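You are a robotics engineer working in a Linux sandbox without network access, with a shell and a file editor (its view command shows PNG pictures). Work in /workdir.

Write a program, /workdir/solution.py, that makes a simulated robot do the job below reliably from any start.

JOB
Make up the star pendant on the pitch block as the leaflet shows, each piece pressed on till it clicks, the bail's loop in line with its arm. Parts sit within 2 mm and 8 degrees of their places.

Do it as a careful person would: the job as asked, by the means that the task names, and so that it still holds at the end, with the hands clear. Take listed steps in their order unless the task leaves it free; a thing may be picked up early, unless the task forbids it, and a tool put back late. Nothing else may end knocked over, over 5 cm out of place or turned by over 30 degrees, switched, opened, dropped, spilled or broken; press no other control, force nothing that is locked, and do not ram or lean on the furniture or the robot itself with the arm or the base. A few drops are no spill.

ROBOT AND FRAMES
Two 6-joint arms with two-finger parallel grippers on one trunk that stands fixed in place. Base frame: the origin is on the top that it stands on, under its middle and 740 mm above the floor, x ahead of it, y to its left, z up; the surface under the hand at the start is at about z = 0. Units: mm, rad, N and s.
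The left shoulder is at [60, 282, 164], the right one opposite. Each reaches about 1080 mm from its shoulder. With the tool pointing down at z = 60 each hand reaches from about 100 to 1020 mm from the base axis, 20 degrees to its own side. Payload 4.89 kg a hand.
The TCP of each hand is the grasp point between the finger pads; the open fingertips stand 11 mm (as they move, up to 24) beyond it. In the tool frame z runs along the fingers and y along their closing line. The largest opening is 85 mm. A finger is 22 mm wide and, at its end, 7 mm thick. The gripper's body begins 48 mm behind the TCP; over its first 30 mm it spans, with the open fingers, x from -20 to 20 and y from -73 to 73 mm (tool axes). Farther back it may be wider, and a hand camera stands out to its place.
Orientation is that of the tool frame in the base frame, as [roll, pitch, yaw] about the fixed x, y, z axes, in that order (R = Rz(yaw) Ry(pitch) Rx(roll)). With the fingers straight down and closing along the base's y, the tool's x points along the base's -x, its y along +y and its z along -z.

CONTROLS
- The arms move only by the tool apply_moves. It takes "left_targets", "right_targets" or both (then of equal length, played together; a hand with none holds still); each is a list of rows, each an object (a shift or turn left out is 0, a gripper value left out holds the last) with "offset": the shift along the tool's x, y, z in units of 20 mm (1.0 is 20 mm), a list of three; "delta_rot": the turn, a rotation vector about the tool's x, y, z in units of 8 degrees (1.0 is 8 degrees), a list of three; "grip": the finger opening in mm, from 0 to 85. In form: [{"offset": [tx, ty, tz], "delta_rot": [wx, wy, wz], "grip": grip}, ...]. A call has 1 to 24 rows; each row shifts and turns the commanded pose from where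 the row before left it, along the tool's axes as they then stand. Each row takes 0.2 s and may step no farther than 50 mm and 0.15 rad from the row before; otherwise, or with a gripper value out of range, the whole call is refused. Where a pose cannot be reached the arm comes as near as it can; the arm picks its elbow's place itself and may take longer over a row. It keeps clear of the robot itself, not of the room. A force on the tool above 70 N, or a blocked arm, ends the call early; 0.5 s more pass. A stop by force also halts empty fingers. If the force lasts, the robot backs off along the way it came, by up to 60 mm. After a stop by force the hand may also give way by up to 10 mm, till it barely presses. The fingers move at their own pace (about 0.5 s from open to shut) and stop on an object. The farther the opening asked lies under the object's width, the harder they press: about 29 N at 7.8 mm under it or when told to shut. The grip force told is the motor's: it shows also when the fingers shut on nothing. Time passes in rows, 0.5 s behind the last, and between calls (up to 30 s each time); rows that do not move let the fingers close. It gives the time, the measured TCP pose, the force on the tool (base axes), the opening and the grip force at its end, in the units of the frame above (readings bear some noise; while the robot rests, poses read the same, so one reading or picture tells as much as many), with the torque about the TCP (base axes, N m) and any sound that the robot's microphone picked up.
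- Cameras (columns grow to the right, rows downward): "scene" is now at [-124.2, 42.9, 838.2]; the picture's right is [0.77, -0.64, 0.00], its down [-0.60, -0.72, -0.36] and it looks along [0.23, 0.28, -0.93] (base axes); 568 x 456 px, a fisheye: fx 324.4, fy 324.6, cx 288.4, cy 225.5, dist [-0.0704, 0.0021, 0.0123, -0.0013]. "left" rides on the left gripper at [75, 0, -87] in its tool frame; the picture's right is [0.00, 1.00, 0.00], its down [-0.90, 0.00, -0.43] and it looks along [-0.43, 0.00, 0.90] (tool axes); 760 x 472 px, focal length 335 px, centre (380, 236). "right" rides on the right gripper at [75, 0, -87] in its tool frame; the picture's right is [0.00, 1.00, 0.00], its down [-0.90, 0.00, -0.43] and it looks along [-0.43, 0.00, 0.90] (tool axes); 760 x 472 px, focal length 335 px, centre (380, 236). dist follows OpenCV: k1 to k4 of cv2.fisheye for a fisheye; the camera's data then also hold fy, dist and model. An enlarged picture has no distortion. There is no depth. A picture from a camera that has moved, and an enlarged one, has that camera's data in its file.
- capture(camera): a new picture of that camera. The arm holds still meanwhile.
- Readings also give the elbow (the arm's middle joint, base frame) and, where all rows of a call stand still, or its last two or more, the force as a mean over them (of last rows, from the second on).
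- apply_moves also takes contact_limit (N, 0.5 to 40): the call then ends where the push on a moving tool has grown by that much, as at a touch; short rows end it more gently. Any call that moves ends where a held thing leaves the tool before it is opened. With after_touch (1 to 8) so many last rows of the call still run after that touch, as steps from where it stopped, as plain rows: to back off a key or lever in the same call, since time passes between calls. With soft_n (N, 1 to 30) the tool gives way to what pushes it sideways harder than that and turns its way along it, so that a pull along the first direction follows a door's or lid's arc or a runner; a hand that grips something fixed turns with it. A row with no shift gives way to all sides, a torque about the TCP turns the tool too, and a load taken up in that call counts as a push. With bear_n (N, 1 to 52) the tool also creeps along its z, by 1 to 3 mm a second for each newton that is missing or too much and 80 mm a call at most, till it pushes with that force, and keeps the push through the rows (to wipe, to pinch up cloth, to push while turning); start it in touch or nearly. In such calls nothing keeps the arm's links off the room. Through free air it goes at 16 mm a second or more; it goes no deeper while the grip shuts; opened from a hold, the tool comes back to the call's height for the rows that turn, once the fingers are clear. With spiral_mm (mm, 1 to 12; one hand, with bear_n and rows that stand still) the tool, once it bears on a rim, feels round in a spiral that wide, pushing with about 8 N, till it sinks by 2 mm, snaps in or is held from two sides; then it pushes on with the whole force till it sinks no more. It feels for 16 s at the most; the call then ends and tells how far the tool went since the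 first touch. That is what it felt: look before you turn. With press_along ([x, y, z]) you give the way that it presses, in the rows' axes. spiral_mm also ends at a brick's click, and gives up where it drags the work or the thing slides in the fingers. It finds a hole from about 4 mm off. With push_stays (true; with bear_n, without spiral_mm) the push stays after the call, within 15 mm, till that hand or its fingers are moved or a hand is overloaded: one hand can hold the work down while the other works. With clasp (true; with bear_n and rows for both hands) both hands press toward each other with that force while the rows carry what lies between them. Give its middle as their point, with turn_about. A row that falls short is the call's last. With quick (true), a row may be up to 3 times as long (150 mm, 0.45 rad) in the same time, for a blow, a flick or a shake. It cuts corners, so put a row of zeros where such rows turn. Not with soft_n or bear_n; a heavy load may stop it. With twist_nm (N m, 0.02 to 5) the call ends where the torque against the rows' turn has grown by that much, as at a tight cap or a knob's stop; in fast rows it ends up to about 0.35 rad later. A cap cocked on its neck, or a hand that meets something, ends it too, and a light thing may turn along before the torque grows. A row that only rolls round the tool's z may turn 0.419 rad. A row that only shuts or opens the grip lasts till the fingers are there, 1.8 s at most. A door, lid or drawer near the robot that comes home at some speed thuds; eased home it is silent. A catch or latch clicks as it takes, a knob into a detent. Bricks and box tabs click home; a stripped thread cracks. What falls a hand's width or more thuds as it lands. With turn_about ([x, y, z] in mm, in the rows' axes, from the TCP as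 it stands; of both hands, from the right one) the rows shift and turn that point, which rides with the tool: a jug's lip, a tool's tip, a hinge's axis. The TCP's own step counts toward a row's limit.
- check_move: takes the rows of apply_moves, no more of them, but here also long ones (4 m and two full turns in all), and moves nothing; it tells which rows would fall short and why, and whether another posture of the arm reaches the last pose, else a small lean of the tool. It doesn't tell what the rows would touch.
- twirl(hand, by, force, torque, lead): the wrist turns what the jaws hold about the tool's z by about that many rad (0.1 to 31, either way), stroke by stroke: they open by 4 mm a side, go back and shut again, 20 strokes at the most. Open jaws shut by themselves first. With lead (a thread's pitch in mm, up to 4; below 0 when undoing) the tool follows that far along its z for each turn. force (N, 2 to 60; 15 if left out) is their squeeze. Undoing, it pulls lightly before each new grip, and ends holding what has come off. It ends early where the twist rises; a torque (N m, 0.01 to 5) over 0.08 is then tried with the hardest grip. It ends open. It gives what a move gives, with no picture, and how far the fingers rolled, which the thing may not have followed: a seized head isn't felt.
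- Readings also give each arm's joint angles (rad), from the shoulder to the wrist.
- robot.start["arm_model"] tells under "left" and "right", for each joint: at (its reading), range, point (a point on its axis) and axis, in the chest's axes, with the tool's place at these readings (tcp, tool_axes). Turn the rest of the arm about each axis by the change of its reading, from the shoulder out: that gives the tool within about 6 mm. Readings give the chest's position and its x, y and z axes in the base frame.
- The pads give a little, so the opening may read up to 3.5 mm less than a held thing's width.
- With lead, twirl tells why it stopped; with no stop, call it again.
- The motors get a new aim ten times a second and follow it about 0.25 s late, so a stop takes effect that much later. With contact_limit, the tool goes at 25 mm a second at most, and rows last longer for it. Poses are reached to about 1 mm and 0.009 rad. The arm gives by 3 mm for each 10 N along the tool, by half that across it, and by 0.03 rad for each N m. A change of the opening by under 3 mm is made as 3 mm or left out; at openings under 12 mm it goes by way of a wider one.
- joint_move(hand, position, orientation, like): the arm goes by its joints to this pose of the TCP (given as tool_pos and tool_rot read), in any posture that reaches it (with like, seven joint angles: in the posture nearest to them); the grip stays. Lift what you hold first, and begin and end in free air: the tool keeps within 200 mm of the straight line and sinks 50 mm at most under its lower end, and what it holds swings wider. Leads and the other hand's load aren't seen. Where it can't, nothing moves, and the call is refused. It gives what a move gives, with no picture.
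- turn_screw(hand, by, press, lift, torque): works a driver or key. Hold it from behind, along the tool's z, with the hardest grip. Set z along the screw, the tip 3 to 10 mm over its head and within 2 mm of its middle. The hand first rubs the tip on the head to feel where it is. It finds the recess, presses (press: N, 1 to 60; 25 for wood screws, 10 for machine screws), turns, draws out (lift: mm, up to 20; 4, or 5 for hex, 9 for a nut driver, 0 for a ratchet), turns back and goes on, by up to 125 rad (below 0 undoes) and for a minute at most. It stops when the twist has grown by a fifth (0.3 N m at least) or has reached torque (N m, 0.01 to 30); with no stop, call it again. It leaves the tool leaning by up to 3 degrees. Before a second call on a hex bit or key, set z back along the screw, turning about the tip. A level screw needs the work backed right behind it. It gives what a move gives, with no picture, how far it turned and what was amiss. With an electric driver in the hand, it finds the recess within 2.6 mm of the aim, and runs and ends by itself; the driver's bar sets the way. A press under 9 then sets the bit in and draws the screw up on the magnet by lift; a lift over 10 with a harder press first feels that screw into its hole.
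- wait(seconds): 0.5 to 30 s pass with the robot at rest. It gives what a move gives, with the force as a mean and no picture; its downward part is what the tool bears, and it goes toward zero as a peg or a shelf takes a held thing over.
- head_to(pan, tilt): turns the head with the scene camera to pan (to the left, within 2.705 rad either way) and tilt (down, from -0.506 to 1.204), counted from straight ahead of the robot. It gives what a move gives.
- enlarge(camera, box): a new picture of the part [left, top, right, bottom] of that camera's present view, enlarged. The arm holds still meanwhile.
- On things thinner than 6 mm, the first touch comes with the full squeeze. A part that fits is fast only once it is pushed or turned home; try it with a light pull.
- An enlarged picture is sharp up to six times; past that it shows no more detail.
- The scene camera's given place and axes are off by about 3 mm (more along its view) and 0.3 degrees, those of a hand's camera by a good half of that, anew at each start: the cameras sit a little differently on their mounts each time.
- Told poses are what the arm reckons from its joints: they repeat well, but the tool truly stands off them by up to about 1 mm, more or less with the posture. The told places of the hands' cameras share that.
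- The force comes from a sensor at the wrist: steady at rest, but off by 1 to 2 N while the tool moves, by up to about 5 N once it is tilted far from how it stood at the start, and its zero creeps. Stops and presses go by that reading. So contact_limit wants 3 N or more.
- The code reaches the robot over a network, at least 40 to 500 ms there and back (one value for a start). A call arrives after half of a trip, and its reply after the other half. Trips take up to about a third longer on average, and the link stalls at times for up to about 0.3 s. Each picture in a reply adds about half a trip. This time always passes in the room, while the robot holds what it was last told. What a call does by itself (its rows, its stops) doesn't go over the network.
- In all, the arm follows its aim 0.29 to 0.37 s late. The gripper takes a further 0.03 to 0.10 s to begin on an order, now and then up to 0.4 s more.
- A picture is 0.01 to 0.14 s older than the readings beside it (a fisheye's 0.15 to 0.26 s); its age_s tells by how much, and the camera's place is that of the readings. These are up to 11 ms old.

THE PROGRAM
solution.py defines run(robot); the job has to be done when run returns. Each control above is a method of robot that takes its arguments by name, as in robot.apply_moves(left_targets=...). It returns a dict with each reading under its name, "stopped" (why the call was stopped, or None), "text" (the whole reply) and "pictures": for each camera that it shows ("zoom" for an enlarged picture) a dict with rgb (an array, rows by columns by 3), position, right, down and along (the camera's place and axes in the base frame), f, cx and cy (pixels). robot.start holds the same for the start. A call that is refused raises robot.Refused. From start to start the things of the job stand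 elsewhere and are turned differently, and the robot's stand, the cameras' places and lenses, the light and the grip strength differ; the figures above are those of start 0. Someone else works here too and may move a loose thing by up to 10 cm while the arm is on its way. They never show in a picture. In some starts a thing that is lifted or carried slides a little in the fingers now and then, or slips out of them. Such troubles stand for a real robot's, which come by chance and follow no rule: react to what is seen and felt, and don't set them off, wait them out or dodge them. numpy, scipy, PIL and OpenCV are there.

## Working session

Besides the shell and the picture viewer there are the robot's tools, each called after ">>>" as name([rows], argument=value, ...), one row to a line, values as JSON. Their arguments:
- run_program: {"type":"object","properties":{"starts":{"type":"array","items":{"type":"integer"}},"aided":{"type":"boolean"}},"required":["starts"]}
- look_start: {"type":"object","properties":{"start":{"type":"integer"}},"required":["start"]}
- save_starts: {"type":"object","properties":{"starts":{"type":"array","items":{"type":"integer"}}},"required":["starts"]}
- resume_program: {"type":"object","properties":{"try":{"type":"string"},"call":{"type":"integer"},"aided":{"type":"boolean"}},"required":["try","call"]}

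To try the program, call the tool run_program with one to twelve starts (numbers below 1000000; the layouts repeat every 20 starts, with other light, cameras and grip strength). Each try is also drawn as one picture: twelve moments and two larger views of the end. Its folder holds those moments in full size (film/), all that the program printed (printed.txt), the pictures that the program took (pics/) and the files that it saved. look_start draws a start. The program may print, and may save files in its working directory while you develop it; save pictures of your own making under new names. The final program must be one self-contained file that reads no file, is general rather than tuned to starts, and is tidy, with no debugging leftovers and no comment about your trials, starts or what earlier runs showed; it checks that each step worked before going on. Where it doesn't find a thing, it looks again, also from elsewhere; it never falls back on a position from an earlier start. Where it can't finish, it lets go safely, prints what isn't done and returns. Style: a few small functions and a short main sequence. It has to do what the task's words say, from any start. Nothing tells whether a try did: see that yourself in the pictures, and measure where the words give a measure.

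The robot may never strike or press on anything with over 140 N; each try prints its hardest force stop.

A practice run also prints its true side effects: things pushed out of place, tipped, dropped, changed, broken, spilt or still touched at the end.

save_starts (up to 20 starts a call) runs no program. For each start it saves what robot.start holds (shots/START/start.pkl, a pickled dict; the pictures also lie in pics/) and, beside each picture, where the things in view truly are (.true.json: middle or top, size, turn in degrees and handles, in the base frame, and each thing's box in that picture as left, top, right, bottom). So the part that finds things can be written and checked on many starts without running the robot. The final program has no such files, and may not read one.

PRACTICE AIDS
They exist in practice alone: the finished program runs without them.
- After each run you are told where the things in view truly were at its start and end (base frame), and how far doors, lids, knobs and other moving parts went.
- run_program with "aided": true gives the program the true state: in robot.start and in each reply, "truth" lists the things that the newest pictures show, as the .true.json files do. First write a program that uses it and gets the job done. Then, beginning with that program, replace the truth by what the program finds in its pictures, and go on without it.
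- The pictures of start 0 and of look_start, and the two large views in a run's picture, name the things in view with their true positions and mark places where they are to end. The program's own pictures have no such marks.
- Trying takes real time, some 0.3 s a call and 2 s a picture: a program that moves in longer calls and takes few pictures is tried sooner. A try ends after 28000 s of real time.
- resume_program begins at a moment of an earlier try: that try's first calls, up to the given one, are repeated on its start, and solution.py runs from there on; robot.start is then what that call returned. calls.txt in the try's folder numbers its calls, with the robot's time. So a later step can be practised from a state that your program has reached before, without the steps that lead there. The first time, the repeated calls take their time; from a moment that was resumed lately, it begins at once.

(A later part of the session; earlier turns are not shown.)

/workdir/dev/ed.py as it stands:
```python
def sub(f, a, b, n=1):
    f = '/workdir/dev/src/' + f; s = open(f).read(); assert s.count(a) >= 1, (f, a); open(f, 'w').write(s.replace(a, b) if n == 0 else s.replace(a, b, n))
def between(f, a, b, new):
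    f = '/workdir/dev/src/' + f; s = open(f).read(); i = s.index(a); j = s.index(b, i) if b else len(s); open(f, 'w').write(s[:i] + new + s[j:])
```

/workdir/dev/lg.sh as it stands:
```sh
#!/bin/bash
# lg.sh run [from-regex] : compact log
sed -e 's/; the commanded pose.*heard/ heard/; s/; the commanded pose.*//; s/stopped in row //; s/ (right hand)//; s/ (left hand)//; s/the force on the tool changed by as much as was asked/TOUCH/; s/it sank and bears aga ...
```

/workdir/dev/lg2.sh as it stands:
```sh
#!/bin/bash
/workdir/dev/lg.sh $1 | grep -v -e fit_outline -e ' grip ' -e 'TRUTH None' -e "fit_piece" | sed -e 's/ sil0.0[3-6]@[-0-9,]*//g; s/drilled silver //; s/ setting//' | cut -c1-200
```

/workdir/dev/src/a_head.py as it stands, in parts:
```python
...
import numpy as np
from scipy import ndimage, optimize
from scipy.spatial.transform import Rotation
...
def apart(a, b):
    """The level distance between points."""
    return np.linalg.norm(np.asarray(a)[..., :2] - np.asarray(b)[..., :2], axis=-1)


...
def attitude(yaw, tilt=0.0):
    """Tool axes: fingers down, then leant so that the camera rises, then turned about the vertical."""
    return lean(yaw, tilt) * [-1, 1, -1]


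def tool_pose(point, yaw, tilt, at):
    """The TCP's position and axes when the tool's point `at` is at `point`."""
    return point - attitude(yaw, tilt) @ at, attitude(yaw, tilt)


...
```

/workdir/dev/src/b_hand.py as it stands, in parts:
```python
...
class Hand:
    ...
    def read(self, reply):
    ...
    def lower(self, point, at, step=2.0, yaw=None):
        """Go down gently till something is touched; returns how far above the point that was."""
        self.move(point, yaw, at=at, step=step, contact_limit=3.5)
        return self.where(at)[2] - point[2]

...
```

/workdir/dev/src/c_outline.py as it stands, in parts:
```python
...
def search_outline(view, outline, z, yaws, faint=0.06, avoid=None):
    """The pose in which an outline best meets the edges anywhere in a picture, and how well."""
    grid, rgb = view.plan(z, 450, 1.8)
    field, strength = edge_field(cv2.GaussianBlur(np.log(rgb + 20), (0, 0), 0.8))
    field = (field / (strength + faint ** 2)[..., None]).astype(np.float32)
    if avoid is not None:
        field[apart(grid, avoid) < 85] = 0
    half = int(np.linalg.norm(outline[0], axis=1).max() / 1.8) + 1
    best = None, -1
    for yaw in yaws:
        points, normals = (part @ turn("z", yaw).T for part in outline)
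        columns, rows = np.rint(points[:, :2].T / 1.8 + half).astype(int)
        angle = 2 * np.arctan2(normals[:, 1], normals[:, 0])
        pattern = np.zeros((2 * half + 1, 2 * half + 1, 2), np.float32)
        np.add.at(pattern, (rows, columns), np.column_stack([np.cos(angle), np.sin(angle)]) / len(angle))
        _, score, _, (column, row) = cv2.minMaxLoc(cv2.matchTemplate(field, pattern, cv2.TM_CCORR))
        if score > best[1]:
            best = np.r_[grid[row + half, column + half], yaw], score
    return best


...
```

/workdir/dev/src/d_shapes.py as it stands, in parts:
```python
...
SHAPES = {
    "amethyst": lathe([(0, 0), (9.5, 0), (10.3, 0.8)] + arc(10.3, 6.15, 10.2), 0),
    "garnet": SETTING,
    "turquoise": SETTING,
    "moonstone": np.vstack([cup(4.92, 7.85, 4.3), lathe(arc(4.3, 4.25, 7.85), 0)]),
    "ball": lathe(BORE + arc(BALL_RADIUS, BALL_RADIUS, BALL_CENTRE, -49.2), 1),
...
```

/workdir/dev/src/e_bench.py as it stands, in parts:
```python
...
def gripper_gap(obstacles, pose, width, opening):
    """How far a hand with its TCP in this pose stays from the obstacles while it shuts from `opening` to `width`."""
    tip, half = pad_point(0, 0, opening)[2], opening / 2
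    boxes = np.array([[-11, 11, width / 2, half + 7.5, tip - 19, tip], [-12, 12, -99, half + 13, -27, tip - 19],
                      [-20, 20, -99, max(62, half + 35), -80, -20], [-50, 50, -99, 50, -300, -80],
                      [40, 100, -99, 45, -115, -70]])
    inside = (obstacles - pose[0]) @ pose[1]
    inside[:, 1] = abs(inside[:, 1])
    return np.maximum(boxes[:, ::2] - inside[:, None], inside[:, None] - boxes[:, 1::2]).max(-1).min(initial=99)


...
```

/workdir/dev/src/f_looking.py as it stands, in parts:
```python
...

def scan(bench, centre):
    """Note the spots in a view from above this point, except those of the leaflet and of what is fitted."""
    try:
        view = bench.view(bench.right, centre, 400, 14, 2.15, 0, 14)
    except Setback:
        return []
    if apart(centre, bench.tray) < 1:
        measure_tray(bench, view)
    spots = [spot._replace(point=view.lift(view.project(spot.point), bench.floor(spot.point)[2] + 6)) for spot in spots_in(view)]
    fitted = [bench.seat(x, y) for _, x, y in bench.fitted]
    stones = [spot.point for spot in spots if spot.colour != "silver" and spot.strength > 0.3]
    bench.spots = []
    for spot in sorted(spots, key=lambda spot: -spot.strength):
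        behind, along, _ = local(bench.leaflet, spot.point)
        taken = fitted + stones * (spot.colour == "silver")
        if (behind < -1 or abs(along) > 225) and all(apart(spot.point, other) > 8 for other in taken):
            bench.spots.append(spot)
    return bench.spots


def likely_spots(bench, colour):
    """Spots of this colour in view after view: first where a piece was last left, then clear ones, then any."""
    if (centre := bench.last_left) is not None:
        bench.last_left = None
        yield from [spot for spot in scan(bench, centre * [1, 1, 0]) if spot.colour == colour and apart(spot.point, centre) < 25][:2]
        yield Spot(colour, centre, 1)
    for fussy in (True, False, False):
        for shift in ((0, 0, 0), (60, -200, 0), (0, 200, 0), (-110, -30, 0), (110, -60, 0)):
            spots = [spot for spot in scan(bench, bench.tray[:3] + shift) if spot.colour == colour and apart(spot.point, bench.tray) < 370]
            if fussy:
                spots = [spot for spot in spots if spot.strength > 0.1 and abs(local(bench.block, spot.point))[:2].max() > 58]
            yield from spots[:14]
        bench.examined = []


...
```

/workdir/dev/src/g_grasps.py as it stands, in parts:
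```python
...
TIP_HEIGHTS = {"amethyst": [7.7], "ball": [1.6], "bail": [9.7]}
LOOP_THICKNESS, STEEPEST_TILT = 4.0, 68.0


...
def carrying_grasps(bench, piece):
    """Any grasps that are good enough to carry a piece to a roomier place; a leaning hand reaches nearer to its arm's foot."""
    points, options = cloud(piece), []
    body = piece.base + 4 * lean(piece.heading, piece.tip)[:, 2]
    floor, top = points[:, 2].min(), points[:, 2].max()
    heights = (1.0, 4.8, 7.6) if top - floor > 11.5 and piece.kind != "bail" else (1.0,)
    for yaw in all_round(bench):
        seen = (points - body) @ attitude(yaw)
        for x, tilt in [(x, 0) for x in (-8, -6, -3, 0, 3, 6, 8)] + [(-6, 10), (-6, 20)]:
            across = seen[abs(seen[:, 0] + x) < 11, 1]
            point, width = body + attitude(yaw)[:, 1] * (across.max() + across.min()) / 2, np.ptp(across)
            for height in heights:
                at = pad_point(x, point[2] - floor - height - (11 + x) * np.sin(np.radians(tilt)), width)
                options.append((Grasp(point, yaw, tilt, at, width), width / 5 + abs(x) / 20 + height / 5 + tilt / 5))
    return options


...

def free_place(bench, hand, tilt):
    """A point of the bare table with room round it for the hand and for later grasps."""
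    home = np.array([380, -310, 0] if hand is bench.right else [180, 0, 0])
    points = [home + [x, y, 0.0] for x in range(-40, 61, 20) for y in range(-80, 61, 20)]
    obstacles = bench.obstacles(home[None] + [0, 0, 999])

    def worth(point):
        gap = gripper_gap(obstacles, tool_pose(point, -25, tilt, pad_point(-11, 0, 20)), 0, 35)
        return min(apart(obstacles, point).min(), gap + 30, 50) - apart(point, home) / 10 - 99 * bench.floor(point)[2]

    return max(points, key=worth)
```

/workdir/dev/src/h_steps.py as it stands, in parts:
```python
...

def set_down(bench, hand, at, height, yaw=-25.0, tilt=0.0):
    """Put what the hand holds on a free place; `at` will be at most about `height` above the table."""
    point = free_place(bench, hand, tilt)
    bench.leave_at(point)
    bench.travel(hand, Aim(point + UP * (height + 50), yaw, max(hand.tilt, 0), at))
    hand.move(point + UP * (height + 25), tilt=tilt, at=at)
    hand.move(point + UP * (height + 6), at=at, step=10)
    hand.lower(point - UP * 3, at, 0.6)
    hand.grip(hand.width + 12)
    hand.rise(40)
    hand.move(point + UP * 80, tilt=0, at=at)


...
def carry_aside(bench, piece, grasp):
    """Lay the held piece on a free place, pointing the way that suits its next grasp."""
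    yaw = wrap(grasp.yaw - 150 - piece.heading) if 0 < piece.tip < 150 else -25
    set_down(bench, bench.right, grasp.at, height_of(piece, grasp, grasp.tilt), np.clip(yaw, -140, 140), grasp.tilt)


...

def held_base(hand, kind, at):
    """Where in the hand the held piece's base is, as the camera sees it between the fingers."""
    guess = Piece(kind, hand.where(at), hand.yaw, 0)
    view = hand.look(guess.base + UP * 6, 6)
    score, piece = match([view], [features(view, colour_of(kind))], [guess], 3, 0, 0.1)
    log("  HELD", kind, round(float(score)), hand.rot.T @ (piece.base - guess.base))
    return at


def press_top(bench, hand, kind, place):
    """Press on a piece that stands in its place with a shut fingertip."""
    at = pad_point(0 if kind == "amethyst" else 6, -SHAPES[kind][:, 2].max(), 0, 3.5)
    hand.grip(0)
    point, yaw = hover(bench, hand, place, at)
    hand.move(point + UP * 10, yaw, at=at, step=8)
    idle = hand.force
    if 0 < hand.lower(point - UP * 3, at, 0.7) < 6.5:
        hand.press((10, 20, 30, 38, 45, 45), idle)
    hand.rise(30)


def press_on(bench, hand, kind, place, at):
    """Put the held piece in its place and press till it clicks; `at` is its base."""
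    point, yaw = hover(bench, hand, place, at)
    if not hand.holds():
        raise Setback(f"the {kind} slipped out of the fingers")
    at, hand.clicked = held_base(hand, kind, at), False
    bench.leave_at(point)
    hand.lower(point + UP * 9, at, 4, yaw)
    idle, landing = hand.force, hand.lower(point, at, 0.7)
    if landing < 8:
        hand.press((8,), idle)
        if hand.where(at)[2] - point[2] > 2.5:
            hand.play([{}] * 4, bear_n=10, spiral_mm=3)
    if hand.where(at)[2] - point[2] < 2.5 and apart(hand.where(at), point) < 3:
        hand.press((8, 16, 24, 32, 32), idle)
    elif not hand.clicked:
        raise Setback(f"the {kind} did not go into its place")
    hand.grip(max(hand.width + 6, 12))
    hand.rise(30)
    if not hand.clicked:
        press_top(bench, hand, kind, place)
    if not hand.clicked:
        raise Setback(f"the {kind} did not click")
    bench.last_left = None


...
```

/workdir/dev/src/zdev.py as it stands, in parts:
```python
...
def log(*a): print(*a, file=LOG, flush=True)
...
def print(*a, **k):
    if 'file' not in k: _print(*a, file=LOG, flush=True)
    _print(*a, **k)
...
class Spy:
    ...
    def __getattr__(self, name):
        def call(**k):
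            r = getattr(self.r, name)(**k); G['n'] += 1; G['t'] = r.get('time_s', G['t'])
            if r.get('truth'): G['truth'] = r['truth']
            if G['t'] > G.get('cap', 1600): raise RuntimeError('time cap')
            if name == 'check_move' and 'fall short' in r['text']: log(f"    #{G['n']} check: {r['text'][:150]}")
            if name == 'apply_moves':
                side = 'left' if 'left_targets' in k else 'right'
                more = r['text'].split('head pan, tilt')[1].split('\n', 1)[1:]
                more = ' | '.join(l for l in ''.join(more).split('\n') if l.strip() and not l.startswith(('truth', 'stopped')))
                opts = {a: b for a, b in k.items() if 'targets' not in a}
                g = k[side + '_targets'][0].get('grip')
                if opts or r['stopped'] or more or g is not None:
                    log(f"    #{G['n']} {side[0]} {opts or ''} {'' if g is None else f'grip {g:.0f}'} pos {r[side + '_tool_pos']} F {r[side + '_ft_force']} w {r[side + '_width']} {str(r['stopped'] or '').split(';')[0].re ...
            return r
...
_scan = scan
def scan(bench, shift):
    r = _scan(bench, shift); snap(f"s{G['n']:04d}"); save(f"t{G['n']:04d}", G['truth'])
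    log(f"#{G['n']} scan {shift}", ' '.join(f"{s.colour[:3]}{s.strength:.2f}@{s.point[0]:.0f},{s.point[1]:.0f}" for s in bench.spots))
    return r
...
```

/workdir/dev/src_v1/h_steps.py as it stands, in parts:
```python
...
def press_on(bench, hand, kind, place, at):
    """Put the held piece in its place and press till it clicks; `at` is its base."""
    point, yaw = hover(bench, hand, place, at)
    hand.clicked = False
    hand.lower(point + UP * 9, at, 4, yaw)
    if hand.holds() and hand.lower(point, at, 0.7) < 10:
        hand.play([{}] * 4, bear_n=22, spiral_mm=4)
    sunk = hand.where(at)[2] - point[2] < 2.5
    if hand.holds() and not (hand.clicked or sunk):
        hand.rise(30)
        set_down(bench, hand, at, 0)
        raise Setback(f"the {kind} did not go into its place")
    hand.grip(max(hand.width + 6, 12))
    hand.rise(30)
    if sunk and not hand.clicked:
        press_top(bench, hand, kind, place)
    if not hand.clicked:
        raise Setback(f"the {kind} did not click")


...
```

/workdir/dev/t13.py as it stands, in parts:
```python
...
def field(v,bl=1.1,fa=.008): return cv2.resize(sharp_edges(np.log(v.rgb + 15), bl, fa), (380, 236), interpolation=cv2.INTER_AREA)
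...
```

```bash
cd /workdir/dev; for r in 204 217 207; do echo "######## $r"; ./lg2.sh 021_start$r | grep -v -e " scan " -e "check:" | grep -B11 -A2 -e "Trying again" | cut -c1-170; done
```

```text
######## 204
 search_outline -> ([323.09 146.27 23.7 -90. ], 0.88)
 search_outline -> ([ 293.39 355.1 14.3 -105. ], 0.89)
 search_outline -> ([300.96 -71.48 6. -90. ], 0.89)
 search_outline -> ([453.23 214.73 0. -6. ], 0.78)
MOUNT left [-1.34 0.06 -0.51 0.02 0.27 -0.16] [324.72 144.1 23.7 -90.37]
MOUNT right [ 0.22 0.79 -0.55 0.11 -0.4 0.06] [324.93 143.9 23.7 -90.74]
#54 t75 measure_star
#61 t88 lift_star
 #65 r {'cl': 3.5} pos [293.2, 353.8, 39.8] F [-0.1, -0.4, 0.1] w 33.5 
#68 t99 lay_star [ 0.41 0.09 25.7 ] -224.86
 #70 r pos [316.5, 194.9, 82.6] F [0.2, 0.1, 0.1] w 15.5 5: the held thing left the tool 
Trying again: 5: the held thing left the tool
#70 t101 measure_star
 search_outline -> ([306.21 278.08 14.3 -99. ], 0.88)
--
 #260 r {'bear_n': 8} pos [325.7, 117.6, 53.1] F [-1.5, -2.4, 7.4] w 11.5 
 #261 r {'bear_n': 3} pos [325.7, 117.6, 53.0] F [-0.5, -1.1, 2.7] w 11.5 
 #262 r {'bear_n': 10, 'spiral_mm': 3} pos [324.9, 115.5, 50.4] F [0.2, -0.5, 1.4] w 11.5 4: SANK 
 #263 r {'bear_n': 8} pos [324.9, 115.8, 50.2] F [-1.0, -2.0, 7.6] w 11.5 
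 #264 r {'bear_n': 16} pos [325.0, 115.8, 49.3] F [-1.7, -3.2, 12.3] w 11.5 heard: snap
 #265 r {'bear_n': 3} pos [325.0, 115.9, 49.3] F [-0.2, -1.1, 3.0] w 11.5 
=== #267 t394 turquoise (-25, 0)
#283 identify turquoise [ 256.83 -153.93 6. ] -> (turquoise, [ 258.18 -153.08 6. ], 0, 0) TRUTH ('turquoise', [258.0, -153.0, 12.0], 154.0, 0)
 choose -> ([ 258.18 -153.08 6. ], 89.79, 0, [ 4. 0. 26.5], 12.00)
#284 t411 pick (turquoise, [ 258.18 -153.08 6. ], 0, 0) ([ 258.18 -153.08 6. ], 89.79, 0, [ 4. 0. 26.5], 12.00)
 #289 r {'cl': 3.5} pos [258.2, -148.4, 32.6] F [-0.2, -0.3, 0.1] w 22.3 
Trying again: the fingers did not get the turquoise
#307 identify turquoise [279. -95.91 6. ] -> (turquoise, [279.6 -94.81 6. ], 0, 0) TRUTH ('turquoise', [280.0, -95.0, 12.0], 165.0, 0)
 choose -> ([279.6 -94.81 6. ], 187.36, 0, [ 2. 0. 26.5], 12.00)
--
 #326 r {'bear_n': 16} pos [325.4, 170.0, 50.9] F [-2.8, -4.7, 16.3] w 12.1 heard: snap
 #327 r {'bear_n': 3} pos [325.5, 170.1, 50.9] F [-0.4, -1.0, 2.6] w 12.1 
=== #329 t481 moonstone (0, -41)
#345 identify silver [249.01 -18.42 6. ] -> (moonstone, [245. -22.17 10.92], 45.00, 90) TRUTH ('moonstone', [249.0, -18.0, 11.0], -45.0, 90)
 choose -> None
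 choose -> ([247.76 -19.21 10.92], 29.88, 0, [ 8. 0. 20.58], 10.85)
#346 t497 pick (moonstone, [245. -22.17 10.92], 45.00, 90) ([247.76 -19.21 10.92], 29.88, 0, [ 8. 0. 20.58], 10.85)
 #351 r {'cl': 3.5} pos [254.4, -14.8, 30.5] F [-0.1, -0.2, 0.3] w 20.5 
#353 t514 carry_aside (moonstone, [245. -22.17 10.92], 45.00, 90) ([247.76 -19.21 10.92], 29.88, 0, [ 7.96 -0. 19.58], 10.85)
#353 t514 set_down right [ 7.96 -0. 19.58] 4.92 -140.00 0
 #355 r pos [364.8, -296.0, 72.4] F [0.4, -0.3, 0.4] w 0.0 24: the held thing left the tool 
Trying again: 24: the held thing left the tool
#387 identify silver [298.43 -92.17 6. ] -> (ball, [299.08 -90.72 6. ], 0, 0) TRUTH ('ball', [299.0, -91.0, 10.0], -122.0, 0)
#399 identify silver [270.64 -67.36 6. ] -> (ball, [271.24 -66.26 6. ], 0, 0) TRUTH ('ball', [271.0, -66.0, 10.0], -77.0, 0)
######## 217
 #65 r {'cl': 3.5} pos [303.0, 357.7, 40.0] F [-0.2, -0.8, -0.4] w 34.3 
#68 t111 lay_star [ 0.07 0.11 25.9 ] -224.96
 #73 r {'cl': 3.5} pos [317.6, 126.1, 56.6] F [-0.3, -0.6, -1.0] w 23.1 
 #74 r {'cl': 3.5} pos [317.3, 126.1, 49.8] F [0.2, -0.4, -0.9] w 23.1 14: TOUCH 
 #75 r {'bear_n': 15, 'spiral_mm': 2} pos [317.0, 124.6, 48.4] F [-0.6, -0.8, -0.1] w 23.1 4: SANK 
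#77 t134 measure_star
=== #83 t143 amethyst (0, 0)
#100 identify amethyst [ 248.8 -104.29 6. ] -> (amethyst, [ 248.65 -103.79 6. ], 0, 0) TRUTH ('amethyst', [248.0, -104.0, 15.0], 155.0, 0)
 choose -> ([ 248.65 -103.79 6. ], 7.44, 0, [ 2. 0. 32.02], 20.60)
#101 t164 pick (amethyst, [ 248.65 -103.79 6. ], 0, 0) ([ 248.65 -103.79 6. ], 7.44, 0, [ 2. 0. 32.02], 20.60)
 #106 r {'cl': 3.5} pos [250.1, -103.6, 38.7] F [-0.5, 0.0, 0.3] w 29.6 
Trying again: the fingers did not get the amethyst
#124 identify amethyst [ 310.32 -124.67 6. ] -> (amethyst, [ 308.57 -124.32 6. ], 0, 0) TRUTH ('amethyst', [308.0, -124.0, 15.0], 155.0, 0)
 choose -> ([ 308.57 -124.32 6. ], 14.95, 0, [ 2. 0. 32.02], 20.60)
--
 choose -> ([ 295.32 -181.66 0. ], -112.54, 0, [ 8. 0. 26.1], 9.90)
#668 t1045 pick (ball, [ 295.32 -181.66 0. ], 0, 0) ([ 295.32 -181.66 0. ], -112.54, 0, [ 8. 0. 26.1], 9.90)
 #674 r {'cl': 3.5} pos [291.9, -188.6, 26.6] F [-0.9, -1.4, 1.3] w 16.7 
#676 t1068 press_on right ball (0, -56) [ 7.78 0. 26.58]
 hover -> ([373.68 125.65 24.2 ], 0.97)
 HELD ball 17 [-1.5 -0.13 0. ]
 #681 r {'cl': 3.5} pos [381.1, 126.5, 60.5] F [-0.8, -1.4, 0.6] w 9.5 
 #682 r {'cl': 3.5} pos [380.9, 126.6, 53.6] F [-1.3, -1.8, 3.4] w 9.5 
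 #683 r {'bear_n': 8} pos [381.0, 126.7, 53.5] F [-2.0, -3.2, 7.8] w 9.5 
 #684 r {'bear_n': np.float64(3.6)} pos [381.0, 126.7, 53.6] F [-1.6, -1.9, 3.3] w 9.5 
 #685 r {'bear_n': 10, 'spiral_mm': 3} pos [376.8, 129.4, 48.5] F [-0.9, -0.6, 2.2] w 9.5 4: SANK 
Trying again: the ball did not go into its place
#686 t1096 set_down right [ 0. 0. 24.49] 10
 #691 r {'cl': 3.5} pos [380.5, -310.1, 25.1] F [-1.2, -1.3, 1.4] w 9.5 
######## 207
 choose -> ([ 382.3 -310.07 0. ], -7.31, 0, [ 2. 0. 26.1], 9.90)
#416 t629 pick (ball, [ 382.3 -310.07 0. ], 0, 0) ([ 382.3 -310.07 0. ], -7.31, 0, [ 2. 0. 26.1], 9.90)
 #421 r {'cl': 3.5} pos [384.7, -310.1, 26.7] F [-0.2, 0.0, 0.1] w 20.5 
#423 t646 press_on right ball (0, 41) [ 2.39 -0. 26.6 ]
 hover -> ([312.18 101.36 24.2 ], -2.09)
 HELD ball 10 [-0.7 -0.07 0. ]
 #428 r {'cl': 3.5} pos [314.9, 100.8, 59.9] F [0.1, -0.2, 0.2] w 9.7 
 #429 r {'cl': 3.5} pos [315.1, 100.7, 54.4] F [0.0, 0.5, 1.0] w 9.7 13: TOUCH 
 #430 r {'bear_n': 8} pos [315.3, 100.8, 54.4] F [-3.3, -1.6, 8.6] w 9.7 
 #431 r {'bear_n': np.float64(3.2)} pos [315.3, 100.8, 54.4] F [-0.5, -0.3, 3.3] w 9.7 
 #432 r {'bear_n': 10, 'spiral_mm': 3} pos [323.9, 101.6, 49.0] F [-9.1, -0.7, 7.3] w 9.7 
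Trying again: the ball did not go into its place
#433 t677 set_down right [ 0. 0. 24.49] 10
 #438 r {'cl': 3.5} pos [379.1, -310.2, 26.1] F [0.2, -0.4, 0.6] w 9.7 
```

```bash
cd /workdir/dev; cat > h1.py <<'E'
from lib import *
import re
num=r'-?\d+\.?\d*(?:e-?\d+)?'
def nums(s): return np.array([float(x) for x in re.findall(num,s)])
rows=[]
for f in sorted(glob.glob(f'/workdir/runs/{sys.argv[1]}/log.txt')):
    L=open(f).read().split('\n')
    for i,l in enumerate(L):
        if ' press_on ' in l and l.startswith('#'):
            w=l.split(); side,kind=w[3],w[4]; at=nums(l[l.index('['):])
            hov=held=None; steps=[]; spiral=False; snap=False; end=''
            for m in L[i+1:i+60]:
                if m.startswith('  hover'): hov=nums(m)
                elif 'HELD' in m: held=nums(m)
                elif m.startswith('    #') and 'bear_n' in m or 'contact_limit' in m:
                    steps.append((nums(m[m.index('pos ['):m.index('F [')]),nums(m[m.index('F ['):m.index(' w ')]))); spiral|='spiral' in m; snap|='snap' in m
                elif m.startswith(('#','===','Trying')): end=m[:40] if not m.startswith('===') else ''; break
            if hov is None or len(steps)<3: continue
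            R=attitude(hov[3]); d=R.T@(steps[-1][0]+R@at-hov[:3]); d0=R.T@(steps[1][0]+R@at-hov[:3])
            rows.append((kind,*held,*d,spiral))
            if spiral or not snap or np.hypot(*d[:2])>1.3 or np.hypot(*held[1:3])>1: print(f.split('/')[-2][-3:],w[0],kind[:6],side[0],'at',at[0],'HELD',held[:3],'land',d0,'final',d,'SPIRAL'*spiral,'' if snap else 'NOSNAP',end)
for k in SHAPES:
    a=np.array([r[1:] for r in rows if r[0]==k],float)
    print(k,len(a),'score',np.percentile(a[:,0],[10,50,90]),'held',a[:,1:3].mean(0),a[:,1:3].std(0),'final',a[:,4:7].mean(0),a[:,4:7].std(0),'corr',np.corrcoef(a[:,1],a[:,4])[0,1].round(2),np.corrcoef(a[:,2],a[:,5])[0,1].round(2),'spirals',a[:,7].sum())
E
python3 h1.py '021*'
```

```text
200 #534 ball r at 7.71 HELD [ 8.   -0.18 -0.31] land [ 0.07  0.45 -0.18] final [ 0.11 -0.15  2.12]  NOSNAP #550 t799 press_top right ball (41, 0)
200 #822 ball r at 2.07 HELD [17.   -0.08 -0.31] land [-0.67 -0.51 -2.51] final [-0.23  0.41  1.99]  NOSNAP #838 t1153 press_top right ball (0, -56)
200 #921 bail l at 2.0 HELD [-107.     -2.56   -2.46] land [-0.02 -0.35 -0.02] final [ 0.18 -0.44  1.28]   #937 t1305 measure_star
201 #684 bail l at 2.0 HELD [-104.     -2.6    -3.26] land [-0.25 -0.28 -3.82] final [-0.39  0.91 -0.32] SPIRAL  #701 t1166 measure_star
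202 #514 ball r at 4.39 HELD [ 5.   -0.09  0.21] land [ 0.93 -0.34 -0.32] final [0.57 0.48 1.48]  NOSNAP #530 t746 press_top right ball (0, -56)
202 #581 bail l at 2.0 HELD [-104.      0.95    2.45] land [-0.61 -0.18 -0.02] final [-0.31 -0.2   1.88]   #597 t850 measure_star
204 #253 turquo r at 1.62 HELD [85.   0.2  0.1] land [ 0.44  1.   -2.9 ] final [-1.17  0.32  0.9 ] SPIRAL  
204 #747 bail l at 2.0 HELD [-105.      1.62    2.69] land [-1.38 -0.78 -0.72] final [-1.27 -0.59  3.58]   #763 t1128 measure_star
205 #233 turquo r at 1.49 HELD [58.    0.01  0.2 ] land [ 0.13  1.16 -3.3 ] final [-0.72 -0.01  0.8 ] SPIRAL  
205 #605 ball r at 1.95 HELD [9.   0.11 0.19] land [ 0.12  0.25 -0.59] final [ 0.2  -0.15  1.31]  NOSNAP #621 t859 press_top right ball (41, 0)
205 #846 bail l at 2.0 HELD [-98.    -2.36   2.82] land [-0.05  0.01 -1.42] final [-0.35  0.02  0.78]   #862 t1187 measure_star
206 #107 amethy r at 2.42 HELD [-9.   0.8 -0.3] land [-1.53  0.1  -0.8 ] final [-1.33 -0.2   0.6 ]   
206 #375 moonst r at 2.44 HELD [48.    0.97 -0.38] land [-0.38 -0.48 -0.49] final [-0.46 -0.27  0.81]   
206 #490 ball r at 1.97 HELD [18.    1.08 -0.38] land [ 0.46  0.01 -2.9 ] final [0.17 0.24 0.5 ]   
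206 #539 ball r at 1.88 HELD [12.    1.27 -0.41] land [ 0.59 -0.3  -3.6 ] final [-0.11 -0.24  1.2 ]   
206 #629 bail l at 2.0 HELD [-105.     -2.42    2.49] land [-1.35 -0.87 -4.42] final [ 0.31  1.1  -0.42] SPIRAL  #646 t980 measure_star
207 #221 turquo r at 6.29 HELD [56.   -0.2  -0.09] land [ 0.21  1.77 -3.5 ] final [-1.08 -0.07  1.9 ] SPIRAL  
207 #260 turquo r at 2.61 HELD [59.  -0.  -0.1] land [-0.5  -1.31 -3.41] final [0.68 0.54 0.69] SPIRAL  
207 #423 ball r at 2.39 HELD [10.   -0.7  -0.07] land [-0.55 -0.55 -3.6 ] final [-9.31  0.67  1.8 ] SPIRAL NOSNAP Trying again: the ball did not go into i
207 #490 ball r at 2.43 HELD [ 4.    0.4  -0.03] land [-0.07  0.4  -2.7 ] final [1.58 2.39 0.7 ] SPIRAL  
207 #674 bail l at 2.0 HELD [-98.     1.77  -2.69] land [-0.35  0.05 -2.42] final [-0.68 -0.43 -1.02]   #690 t1077 measure_star
211 #108 amethy r at 8.44 HELD [-76.   -2.2  -2.6] land [-0.55  0.14 -0.62] final [-0.05 -0.06  0.28]   
211 #332 moonst r at 2.51 HELD [39.    0.3   0.11] land [ 1.03 -0.43 -3.01] final [-1.01  1.02  0.69] SPIRAL  
211 #372 ball r at 2.32 HELD [1.  0.1 0. ] land [ 0.02  0.07 -0.71] final [-0.17 -0.54  0.99]  NOSNAP #388 t616 press_top right ball (0, 41)
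211 #422 ball r at 2.5 HELD [15.   -0.2   0.09] land [ 0.1   0.41 -0.2 ] final [-0.29 -0.01  1.4 ]  NOSNAP #438 t692 press_top right ball (41, 0)
211 #529 ball r at 2.22 HELD [24.   0.1  0. ] land [-0.03  0.33 -0.5 ] final [-0.03  0.23  1.3 ]  NOSNAP #545 t853 press_top right ball (-41, 0)
211 #637 ball r at 6.22 HELD [1.   0.3  0.11] land [ 0.03  0.15 -0.42] final [0.32 0.46 1.48]  NOSNAP #653 t1002 press_top right ball (0, -56)
211 #688 bail r at 1.95 HELD [-106.     -2.52   -2.38] land [ 0.01  0.31 -0.6 ] final [ 0.42 -0.08  3.  ]   #702 t1079 measure_star
212 #216 garnet r at 1.33 HELD [70.   0.   0.1] land [-0.57  0.06 -0.69] final [-0.4  -0.65  2.61]  NOSNAP #233 t322 press_top right garnet (0, 25)
212 #267 garnet r at 2.19 HELD [77.    0.41  0.18] land [ 1.06  0.14 -3.9 ] final [-0.43  0.52  1.4 ] SPIRAL NOSNAP #284 t392 press_top right garnet (0, -25
212 #319 turquo r at 1.99 HELD [69.   0.1  0.1] land [ 0.19 -0.27 -0.7 ] final [-0.43 -0.64  1.8 ]  NOSNAP #335 t465 press_top right turquoise (25,
212 #471 moonst r at 0.97 HELD [38.    0.5   0.08] land [ 0.76 -0.64 -3.1 ] final [-0.18  0.8   2.  ] SPIRAL NOSNAP #489 t684 press_top right moonstone (0, 
212 #575 ball r at 7.6 HELD [13.    0.2   0.09] land [ 0.09  0.48 -0.5 ] final [-0.42  0.2   2.1 ]  NOSNAP #591 t830 press_top right ball (41, 0)
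212 #637 ball r at 8.53 HELD [22.   0.   0.1] land [-0.42 -0.07 -0.8 ] final [0.2 0.4 1.6]  NOSNAP #654 t920 press_top right ball (-41, 0)
212 #688 ball r at 1.69 HELD [18.    0.41  0.19] land [-1.02  0.72 -3.  ] final [-0.52  0.6   1.2 ]  NOSNAP #705 t995 press_top right ball (0, -56)
212 #789 bail l at 2.0 HELD [-105.     -2.12   -2.71] land [ 0.54 -0.91 -2.42] final [ 0.55 -0.81 -0.32]   #805 t1144 measure_star
213 #107 amethy r at 1.69 HELD [-81.    -2.41   1.39] land [-0.51 -0.24 -0.8 ] final [-0.61  0.16  0.5 ]   
213 #167 garnet r at 2.41 HELD [43.   -0.15 -0.28] land [-0.44 -0.65 -2.7 ] final [ 0.21 -0.34  2.1 ]  NOSNAP #184 t291 press_top right garnet (0, 25)
213 #218 garnet r at 2.25 HELD [58.    0.17 -0.23] land [-0.24  0.48 -0.2 ] final [-0.18  0.87  2.9 ]  NOSNAP #234 t370 press_top right garnet (0, -25
213 #269 turquo r at 2.65 HELD [58.    0.27 -0.24] land [-0.68 -0.12 -1.7 ] final [-0.63 -0.43  1.7 ]  NOSNAP #285 t454 press_top right turquoise (25,
213 #320 turquo r at 4.13 HELD [61.    0.07 -0.21] land [-0.52  0.15 -2.41] final [0.09 0.16 2.19]  NOSNAP #337 t543 press_top right turquoise (-25
213 #444 ball r at 8.22 HELD [18.   -0.13 -0.18] land [ 0.24  0.14 -1.5 ] final [-0.16 -0.51  1.6 ]  NOSNAP #460 t749 press_top right ball (0, 41)
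213 #573 ball r at 2.14 HELD [ 8.   -0.05 -0.3 ] land [-0.49 -0.82 -2.7 ] final [-0.48 -0.11  1.8 ]  NOSNAP #589 t963 press_top right ball (41, 0)
213 #657 ball r at 8.26 HELD [ 8.   -0.03 -0.2 ] land [-0.32  0.19 -0.12] final [0.57 0.06 1.78]  NOSNAP #674 t1099 press_top right ball (-41, 0)
213 #897 bail l at 2.0 HELD [-108.     -2.23    3.37] land [-1.14 -0.05 -0.82] final [-1.03  0.03  1.58]   #913 t1458 measure_star
217 #676 ball r at 7.78 HELD [17.   -1.5  -0.13] land [ 0.54  0.83 -2.82] final [4.6  3.7  2.28] SPIRAL NOSNAP Trying again: the ball did not go into i
217 #742 ball r at 2.56 HELD [20.   -0.4   0.09] land [ 0.22 -0.04 -0.41] final [ 0.83 -0.63  1.29]  NOSNAP #758 t1217 press_top right ball (0, -56)
217 #852 bail l at 2.0 HELD [-100.     -2.98   -2.23] land [ 0.08  0.18 -1.42] final [ 0.57  0.39 -0.22]   #871 t1405 measure_star
amethyst 11 score [-76. -41. -13.] held [-0.34 -0.16] [0.97 0.89] final [-0.54  0.01  0.51] [0.39 0.14 0.16] corr -0.44 0.3 spirals 0.0
garnet 22 score [21.7 57.  77. ] held [ 0.07 -0.04] [0.31 0.19] final [-0.17  0.02  1.14] [0.3  0.38 0.68] corr -0.46 -0.47 spirals 1.0
turquoise 22 score [52.2 66.5 90.4] held [ 0.08 -0.06] [0.25 0.19] final [-0.3  -0.03  1.16] [0.44 0.28 0.63] corr -0.27 -0.25 spirals 4.0
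moonstone 11 score [22. 39. 48.] held [ 0.28 -0.05] [0.34 0.21] final [-0.12  0.1   1.31] [0.37 0.46 0.76] corr -0.46 0.13 spirals 2.0
ball 46 score [ 5.  12.5 22.5] held [ 0.12 -0.04] [0.44 0.19] final [-0.12  0.2   1.24] [1.58 0.69 0.55] corr -0.03 0.01 spirals 3.0
bail 11 score [-107. -105.  -98.] held [-1.4  -0.17] [1.77 2.7 ] final [-0.18 -0.01  0.89] [0.61 0.57 1.44] corr -0.62 0.09 spirals 2.0
```

```bash
cd /workdir/dev; ./lg.sh 021_start204 | sed -n '/^#68 /,/^=== /p' | cut -c1-170; ./lg2.sh 021_start207 | grep -v -e " scan " -e "check:" | sed -n '/ball (0, 41)/,/ball (41, 0)/p' | grep -v "^ #" | cut -c1-170; grep -c "held thing left" ../runs/0{18,20,21}_start*/log.txt | grep -v ":0"
```

```text
#68 t99 lay_star [ 0.41 0.09 25.7 ] -224.86
 #70 r pos [316.5, 194.9, 82.6] F [0.2, 0.1, 0.1] w 15.5 5: the held thing left the tool 
Trying again: 5: the held thing left the tool
#70 t101 measure_star
 fit_outline -> ([ 295.48 353.65 14.3 -106.41], 0.33)
 fit_outline -> ([295.08 352.88 14.3 73.4 ], 0.36)
 #77 check: right hand would fall short: row 4, 5, 6 (row 4: joint 3 at its end (1 is at the shoulder); short by 18.0 mm and 0.157 rad; no clear posture reaches t
 #78 check: right hand would fall short: row 3, 4, 5, 6, 7, 8 (row 3: joint 3 at its end (1 is at the shoulder); short by 7.0 mm and 0.209 rad; no clear posture r
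 #79 check: right hand would fall short: row 1, 2, 3, 4, 5, 6, 7, 8 (row 1: the arm would meet the other arm; short by 9.0 mm and 0.0 rad; no clear posture reache
 #80 check: right hand would fall short: row 9 (row 9: joint 3 at its end (1 is at the shoulder); short by 17.0 mm and 0.0 rad; no clear posture reaches the last 
 #81 check: right hand would fall short: row 3, 4, 5 (row 3: joint 3 at its end (1 is at the shoulder); short by 9.0 mm and 0.052 rad; no clear posture reaches th
 #82 check: right hand would fall short: row 3, 4, 5, 6, 7 (row 3: joint 3 at its end (1 is at the shoulder); short by 9.0 mm and 0.262 rad; no clear posture reac
 #83 check: right hand would fall short: row 1, 2, 3, 4, 5, 6, 7 (row 1: the arm would meet the other arm; short by 9.0 mm and 0.0 rad; no clear posture reaches t
 #84 check: right hand would fall short: row 9 (row 9: joint 3 at its end (1 is at the shoulder); short by 55.0 mm and 0.017 rad; no clear posture reaches the las
 search_outline -> ([306.21 278.08 14.3 -99. ], 0.88)
 fit_outline -> ([307.62 278.27 14.3 -99.66], 0.48)
 fit_outline -> ([307.12 278.69 14.3 79.71], 0.26)
#94 t129 lift_star
 #95 r grip 34 pos [299.6, 289.0, 96.9] F [0.0, 0.2, -0.2] w 34.4 
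 #98 r {'cl': 3.5} pos [307.7, 278.5, 39.7] F [0.3, -0.2, 0.5] w 34.4 
 #99 r grip 15 pos [307.7, 278.5, 39.8] F [0.0, -0.2, 0.9] w 23.2 
 fit_outline -> ([ 309.53 278.92 14.3 -100.62], 0.35)
#101 t138 lay_star [ 0.72 -1.75 25.5 ] -226.19
 fit_outline -> ([325.41 144.02 23.7 -90.97], 0.43)
 #105 r {'cl': 3.5} pos [323.6, 143.5, 55.6] F [0.0, 0.0, -0.7] w 23.2 
 #106 r {'cl': 3.5} pos [323.8, 143.9, 51.8] F [0.7, 0.5, -0.1] w 23.2 9: TOUCH 
 #107 r {'bear_n': 15, 'spiral_mm': 2} pos [324.8, 144.0, 47.6] F [-2.9, 2.3, 7.6] w 23.2 
 #108 r grip 33 pos [324.8, 144.0, 47.5] F [-0.1, -0.3, -0.1] w 33.5 
#109 t166 measure_star
 fit_outline -> ([325.21 143.56 24.2 -90.56], 0.81)
 fit_outline -> ([325.19 143.61 24.2 89.44], 0.45)
 fit_outline -> ([324.92 143.78 23.7 -90.7 ], 0.70)
=== #115 t176 amethyst (0, 0)
=== #346 t540 ball (0, 41)
#363 identify silver [267.69 -94.05 6. ] -> (bail, [272.83 -94.3 11.44], 183.00, 101) TRUTH ('bail', [263.0, -95.0, 9.0], -179.0, 101)
#383 identify silver [375.69 -18.54 0. ] -> (ball, [374.72 -15.8 4.62], 293.12, 85) TRUTH ('ball', [376.0, -20.0, 5.0], 11.0, 85)
#383 t584 roll_upright (ball, [374.72 -15.8 4.62], 293.12, 85)
 choose -> ([376.31 -19.31 4.97], -7.31, 0, [-3. 0. 20.53], 9.73)
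#384 t584 pick (ball, [374.72 -15.8 4.62], 293.12, 85) ([376.31 -19.31 4.97], -7.31, 0, [-3. 0. 20.53], 9.73)
#391 t597 carry_aside (ball, [374.72 -15.8 4.62], 293.12, 85) ([376.31 -19.31 4.97], -7.31, 0, [-2.32 -0. 20.32], 9.73)
#391 t597 set_down right [-2.32 -0. 20.32] 4.96 -90.42 0
#415 identify silver [ 382.3 -309.82 0. ] -> (ball, [ 382.3 -310.07 0. ], 0, 0) TRUTH ('ball', [382.0, -310.0, 5.0], -70.0, 85)
 choose -> ([ 382.3 -310.07 0. ], -7.31, 0, [ 2. 0. 26.1], 9.90)
#416 t629 pick (ball, [ 382.3 -310.07 0. ], 0, 0) ([ 382.3 -310.07 0. ], -7.31, 0, [ 2. 0. 26.1], 9.90)
#423 t646 press_on right ball (0, 41) [ 2.39 -0. 26.6 ]
 hover -> ([312.18 101.36 24.2 ], -2.09)
 HELD ball 10 [-0.7 -0.07 0. ]
Trying again: the ball did not go into its place
#433 t677 set_down right [ 0. 0. 24.49] 10
#458 identify silver [ 376.76 -309.28 0. ] -> (ball, [ 380.68 -308.51 4.62], 192.73, 85) TRUTH ('ball', [376.0, -309.0, 5.0], -91.0, 85)
#458 t710 roll_upright (ball, [ 380.68 -308.51 4.62], 192.73, 85)
#481 identify silver [ 383.01 -307.56 0. ] -> (ball, [ 383.31 -308.16 0. ], 0, 0) TRUTH ('ball', [383.0, -308.0, 4.0], -149.0, 0)
 choose -> ([ 383.31 -308.16 0. ], -67.31, 0, [ 2. 0. 26.1], 9.90)
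#482 t747 pick (ball, [ 383.31 -308.16 0. ], 0, 0) ([ 383.31 -308.16 0. ], -67.31, 0, [ 2. 0. 26.1], 9.90)
#490 t766 press_on right ball (0, 41) [ 2.43 0. 25.9 ]
 hover -> ([312.88 97.38 24.2 ], -4.07)
 HELD ball 4 [ 0.4 -0.03 0. ]
=== #507 t797 ball (41, 0)
../runs/018_start200/log.txt:1
../runs/018_start207/log.txt:1
../runs/018_start218/log.txt:2
../runs/021_start200/log.txt:1
../runs/021_start204/log.txt:4
```

```bash
cd /workdir/dev; cp -r src src_v3; cat > p1.py <<'E'
from ed import *
# finger model
sub('e_bench.py','''np.array([[-11, 11, width / 2, half + 7.5, tip - 19, tip], [-12, 12, -99, half + 13, -27, tip - 19],''',
 '''np.array([[-11, 11, width / 2, half + 7.5, tip - 6.3, tip], [-11.5, 11.5, width / 2, half + 14, -27, tip - 6.3],''')
sub('g_grasps.py','heights = (1.0, 4.8, 7.6) if top - floor > 11.5 and piece.kind != "bail" else (1.0,)','heights = (1.6, 4.8, 7.6) if top - floor > 11.5 and piece.kind != "bail" else (1.6,)')
# stand-up away from the wall
sub('g_grasps.py','LOOP_THICKNESS, STEEPEST_TILT = 4.0, 68.0','LOOP_THICKNESS, STEEPEST_TILT = 4.0, 68.0\nASIDE_YAW = -65.0  # a hand that leans this way keeps its wrist from the wall behind the table')
sub('g_grasps.py','def free_place(bench, hand, tilt):','def free_place(bench, hand, yaw, tilt):')
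sub('g_grasps.py','range(-40, 61, 20) for y','range(-40, 21, 20) for y')
sub('g_grasps.py','tool_pose(point, -25, tilt,','tool_pose(point, yaw, tilt,')
sub('h_steps.py','height, yaw=-25.0, tilt=0.0','height, yaw=ASIDE_YAW, tilt=0.0')
sub('h_steps.py','free_place(bench, hand, tilt)','free_place(bench, hand, yaw, tilt)')
sub('h_steps.py','if 0 < piece.tip < 150 else -25','if 0 < piece.tip < 150 else ASIDE_YAW')
between('h_steps.py','def held_base','def press_top','')
sub('h_steps.py','    at, hand.clicked = held_base(hand, kind, at), False\n','    hand.clicked = False\n')
# scans from several sides
sub('f_looking.py','''def scan(bench, centre):
    """Note the spots in a view from above this point, except those of the leaflet and of what is fitted."""
    try:
        view = bench.view(bench.right, centre, 400, 14, 2.15, 0, 14)
    except Setback:
        return []
    if apart(centre, bench.tray) < 1:''','''def scan(bench, centre, yaw=0, tilt=14):
    """Note the spots in a view of this point, except those of the leaflet and of what is fitted."""
    try:
        view = bench.view(bench.right, centre, 400, 14, 2.15, yaw, tilt)
    except Setback:
        return []
    if apart(view.origin, bench.tray) < 20:''')
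between('f_looking.py','    for fussy in (True, False, False):','            if fussy:','''    for fussy, *stand in ((True, 0, 14), (True, -60, -6), (False, 0, 14), (False, 130, -6), (False, -60, -6)):
        for shift in ((0, 0, 0), (60, -200, 0), (0, 200, 0), (-110, -30, 0), (110, -60, 0), (-110, 170, 0)):
            spots = scan(bench, bench.tray[:3] + shift, *stand)
            spots = [spot for spot in spots if spot.colour == colour and apart(spot.point, bench.tray) < 370]
''')
sub('f_looking.py','"""Spots of this colour in view after view: first where a piece was last left, then clear ones, then any."""',
 '''"""Spots of this colour in view after view: first where a piece was last left, then clear ones, then any.

    The views come from several sides, since a polished face that mirrors a lamp shows no colour."""''')
# star search
sub('c_outline.py','''    if avoid is not None:
        field[apart(grid, avoid) < 85] = 0''','''    if avoid is not None:
        field[spatial.KDTree(avoid).query(grid, distance_upper_bound=12)[0] < 12] = 0''')
sub('a_head.py','from scipy import ndimage, optimize','from scipy import ndimage, optimize, spatial')
sub('zdev.py','def scan(bench, shift):\n    r = _scan(bench, shift)','def scan(bench, shift, *a):\n    r = _scan(bench, shift, *a)')
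sub('zdev.py',"G.get('cap', 1600)","G.get('cap', 2500)")
E
python3 p1.py; grep -n "avoid" src/*.py
```

```text
src/c_outline.py:49:def search_outline(view, outline, z, yaws, faint=0.06, avoid=None):
src/c_outline.py:54:    if avoid is not None:
src/c_outline.py:55:        field[spatial.KDTree(avoid).query(grid, distance_upper_bound=12)[0] < 12] = 0
src/f_looking.py:13:        bench.star, star = search_outline(view, STAR, STAR_ON_TRAY_Z, range(-180, 180, 3), avoid=bench.block)
src/i_star.py:13:        bench.star, _ = search_outline(view, STAR, STAR_ON_TRAY_Z, range(-180, 180, 3), avoid=bench.block)
```

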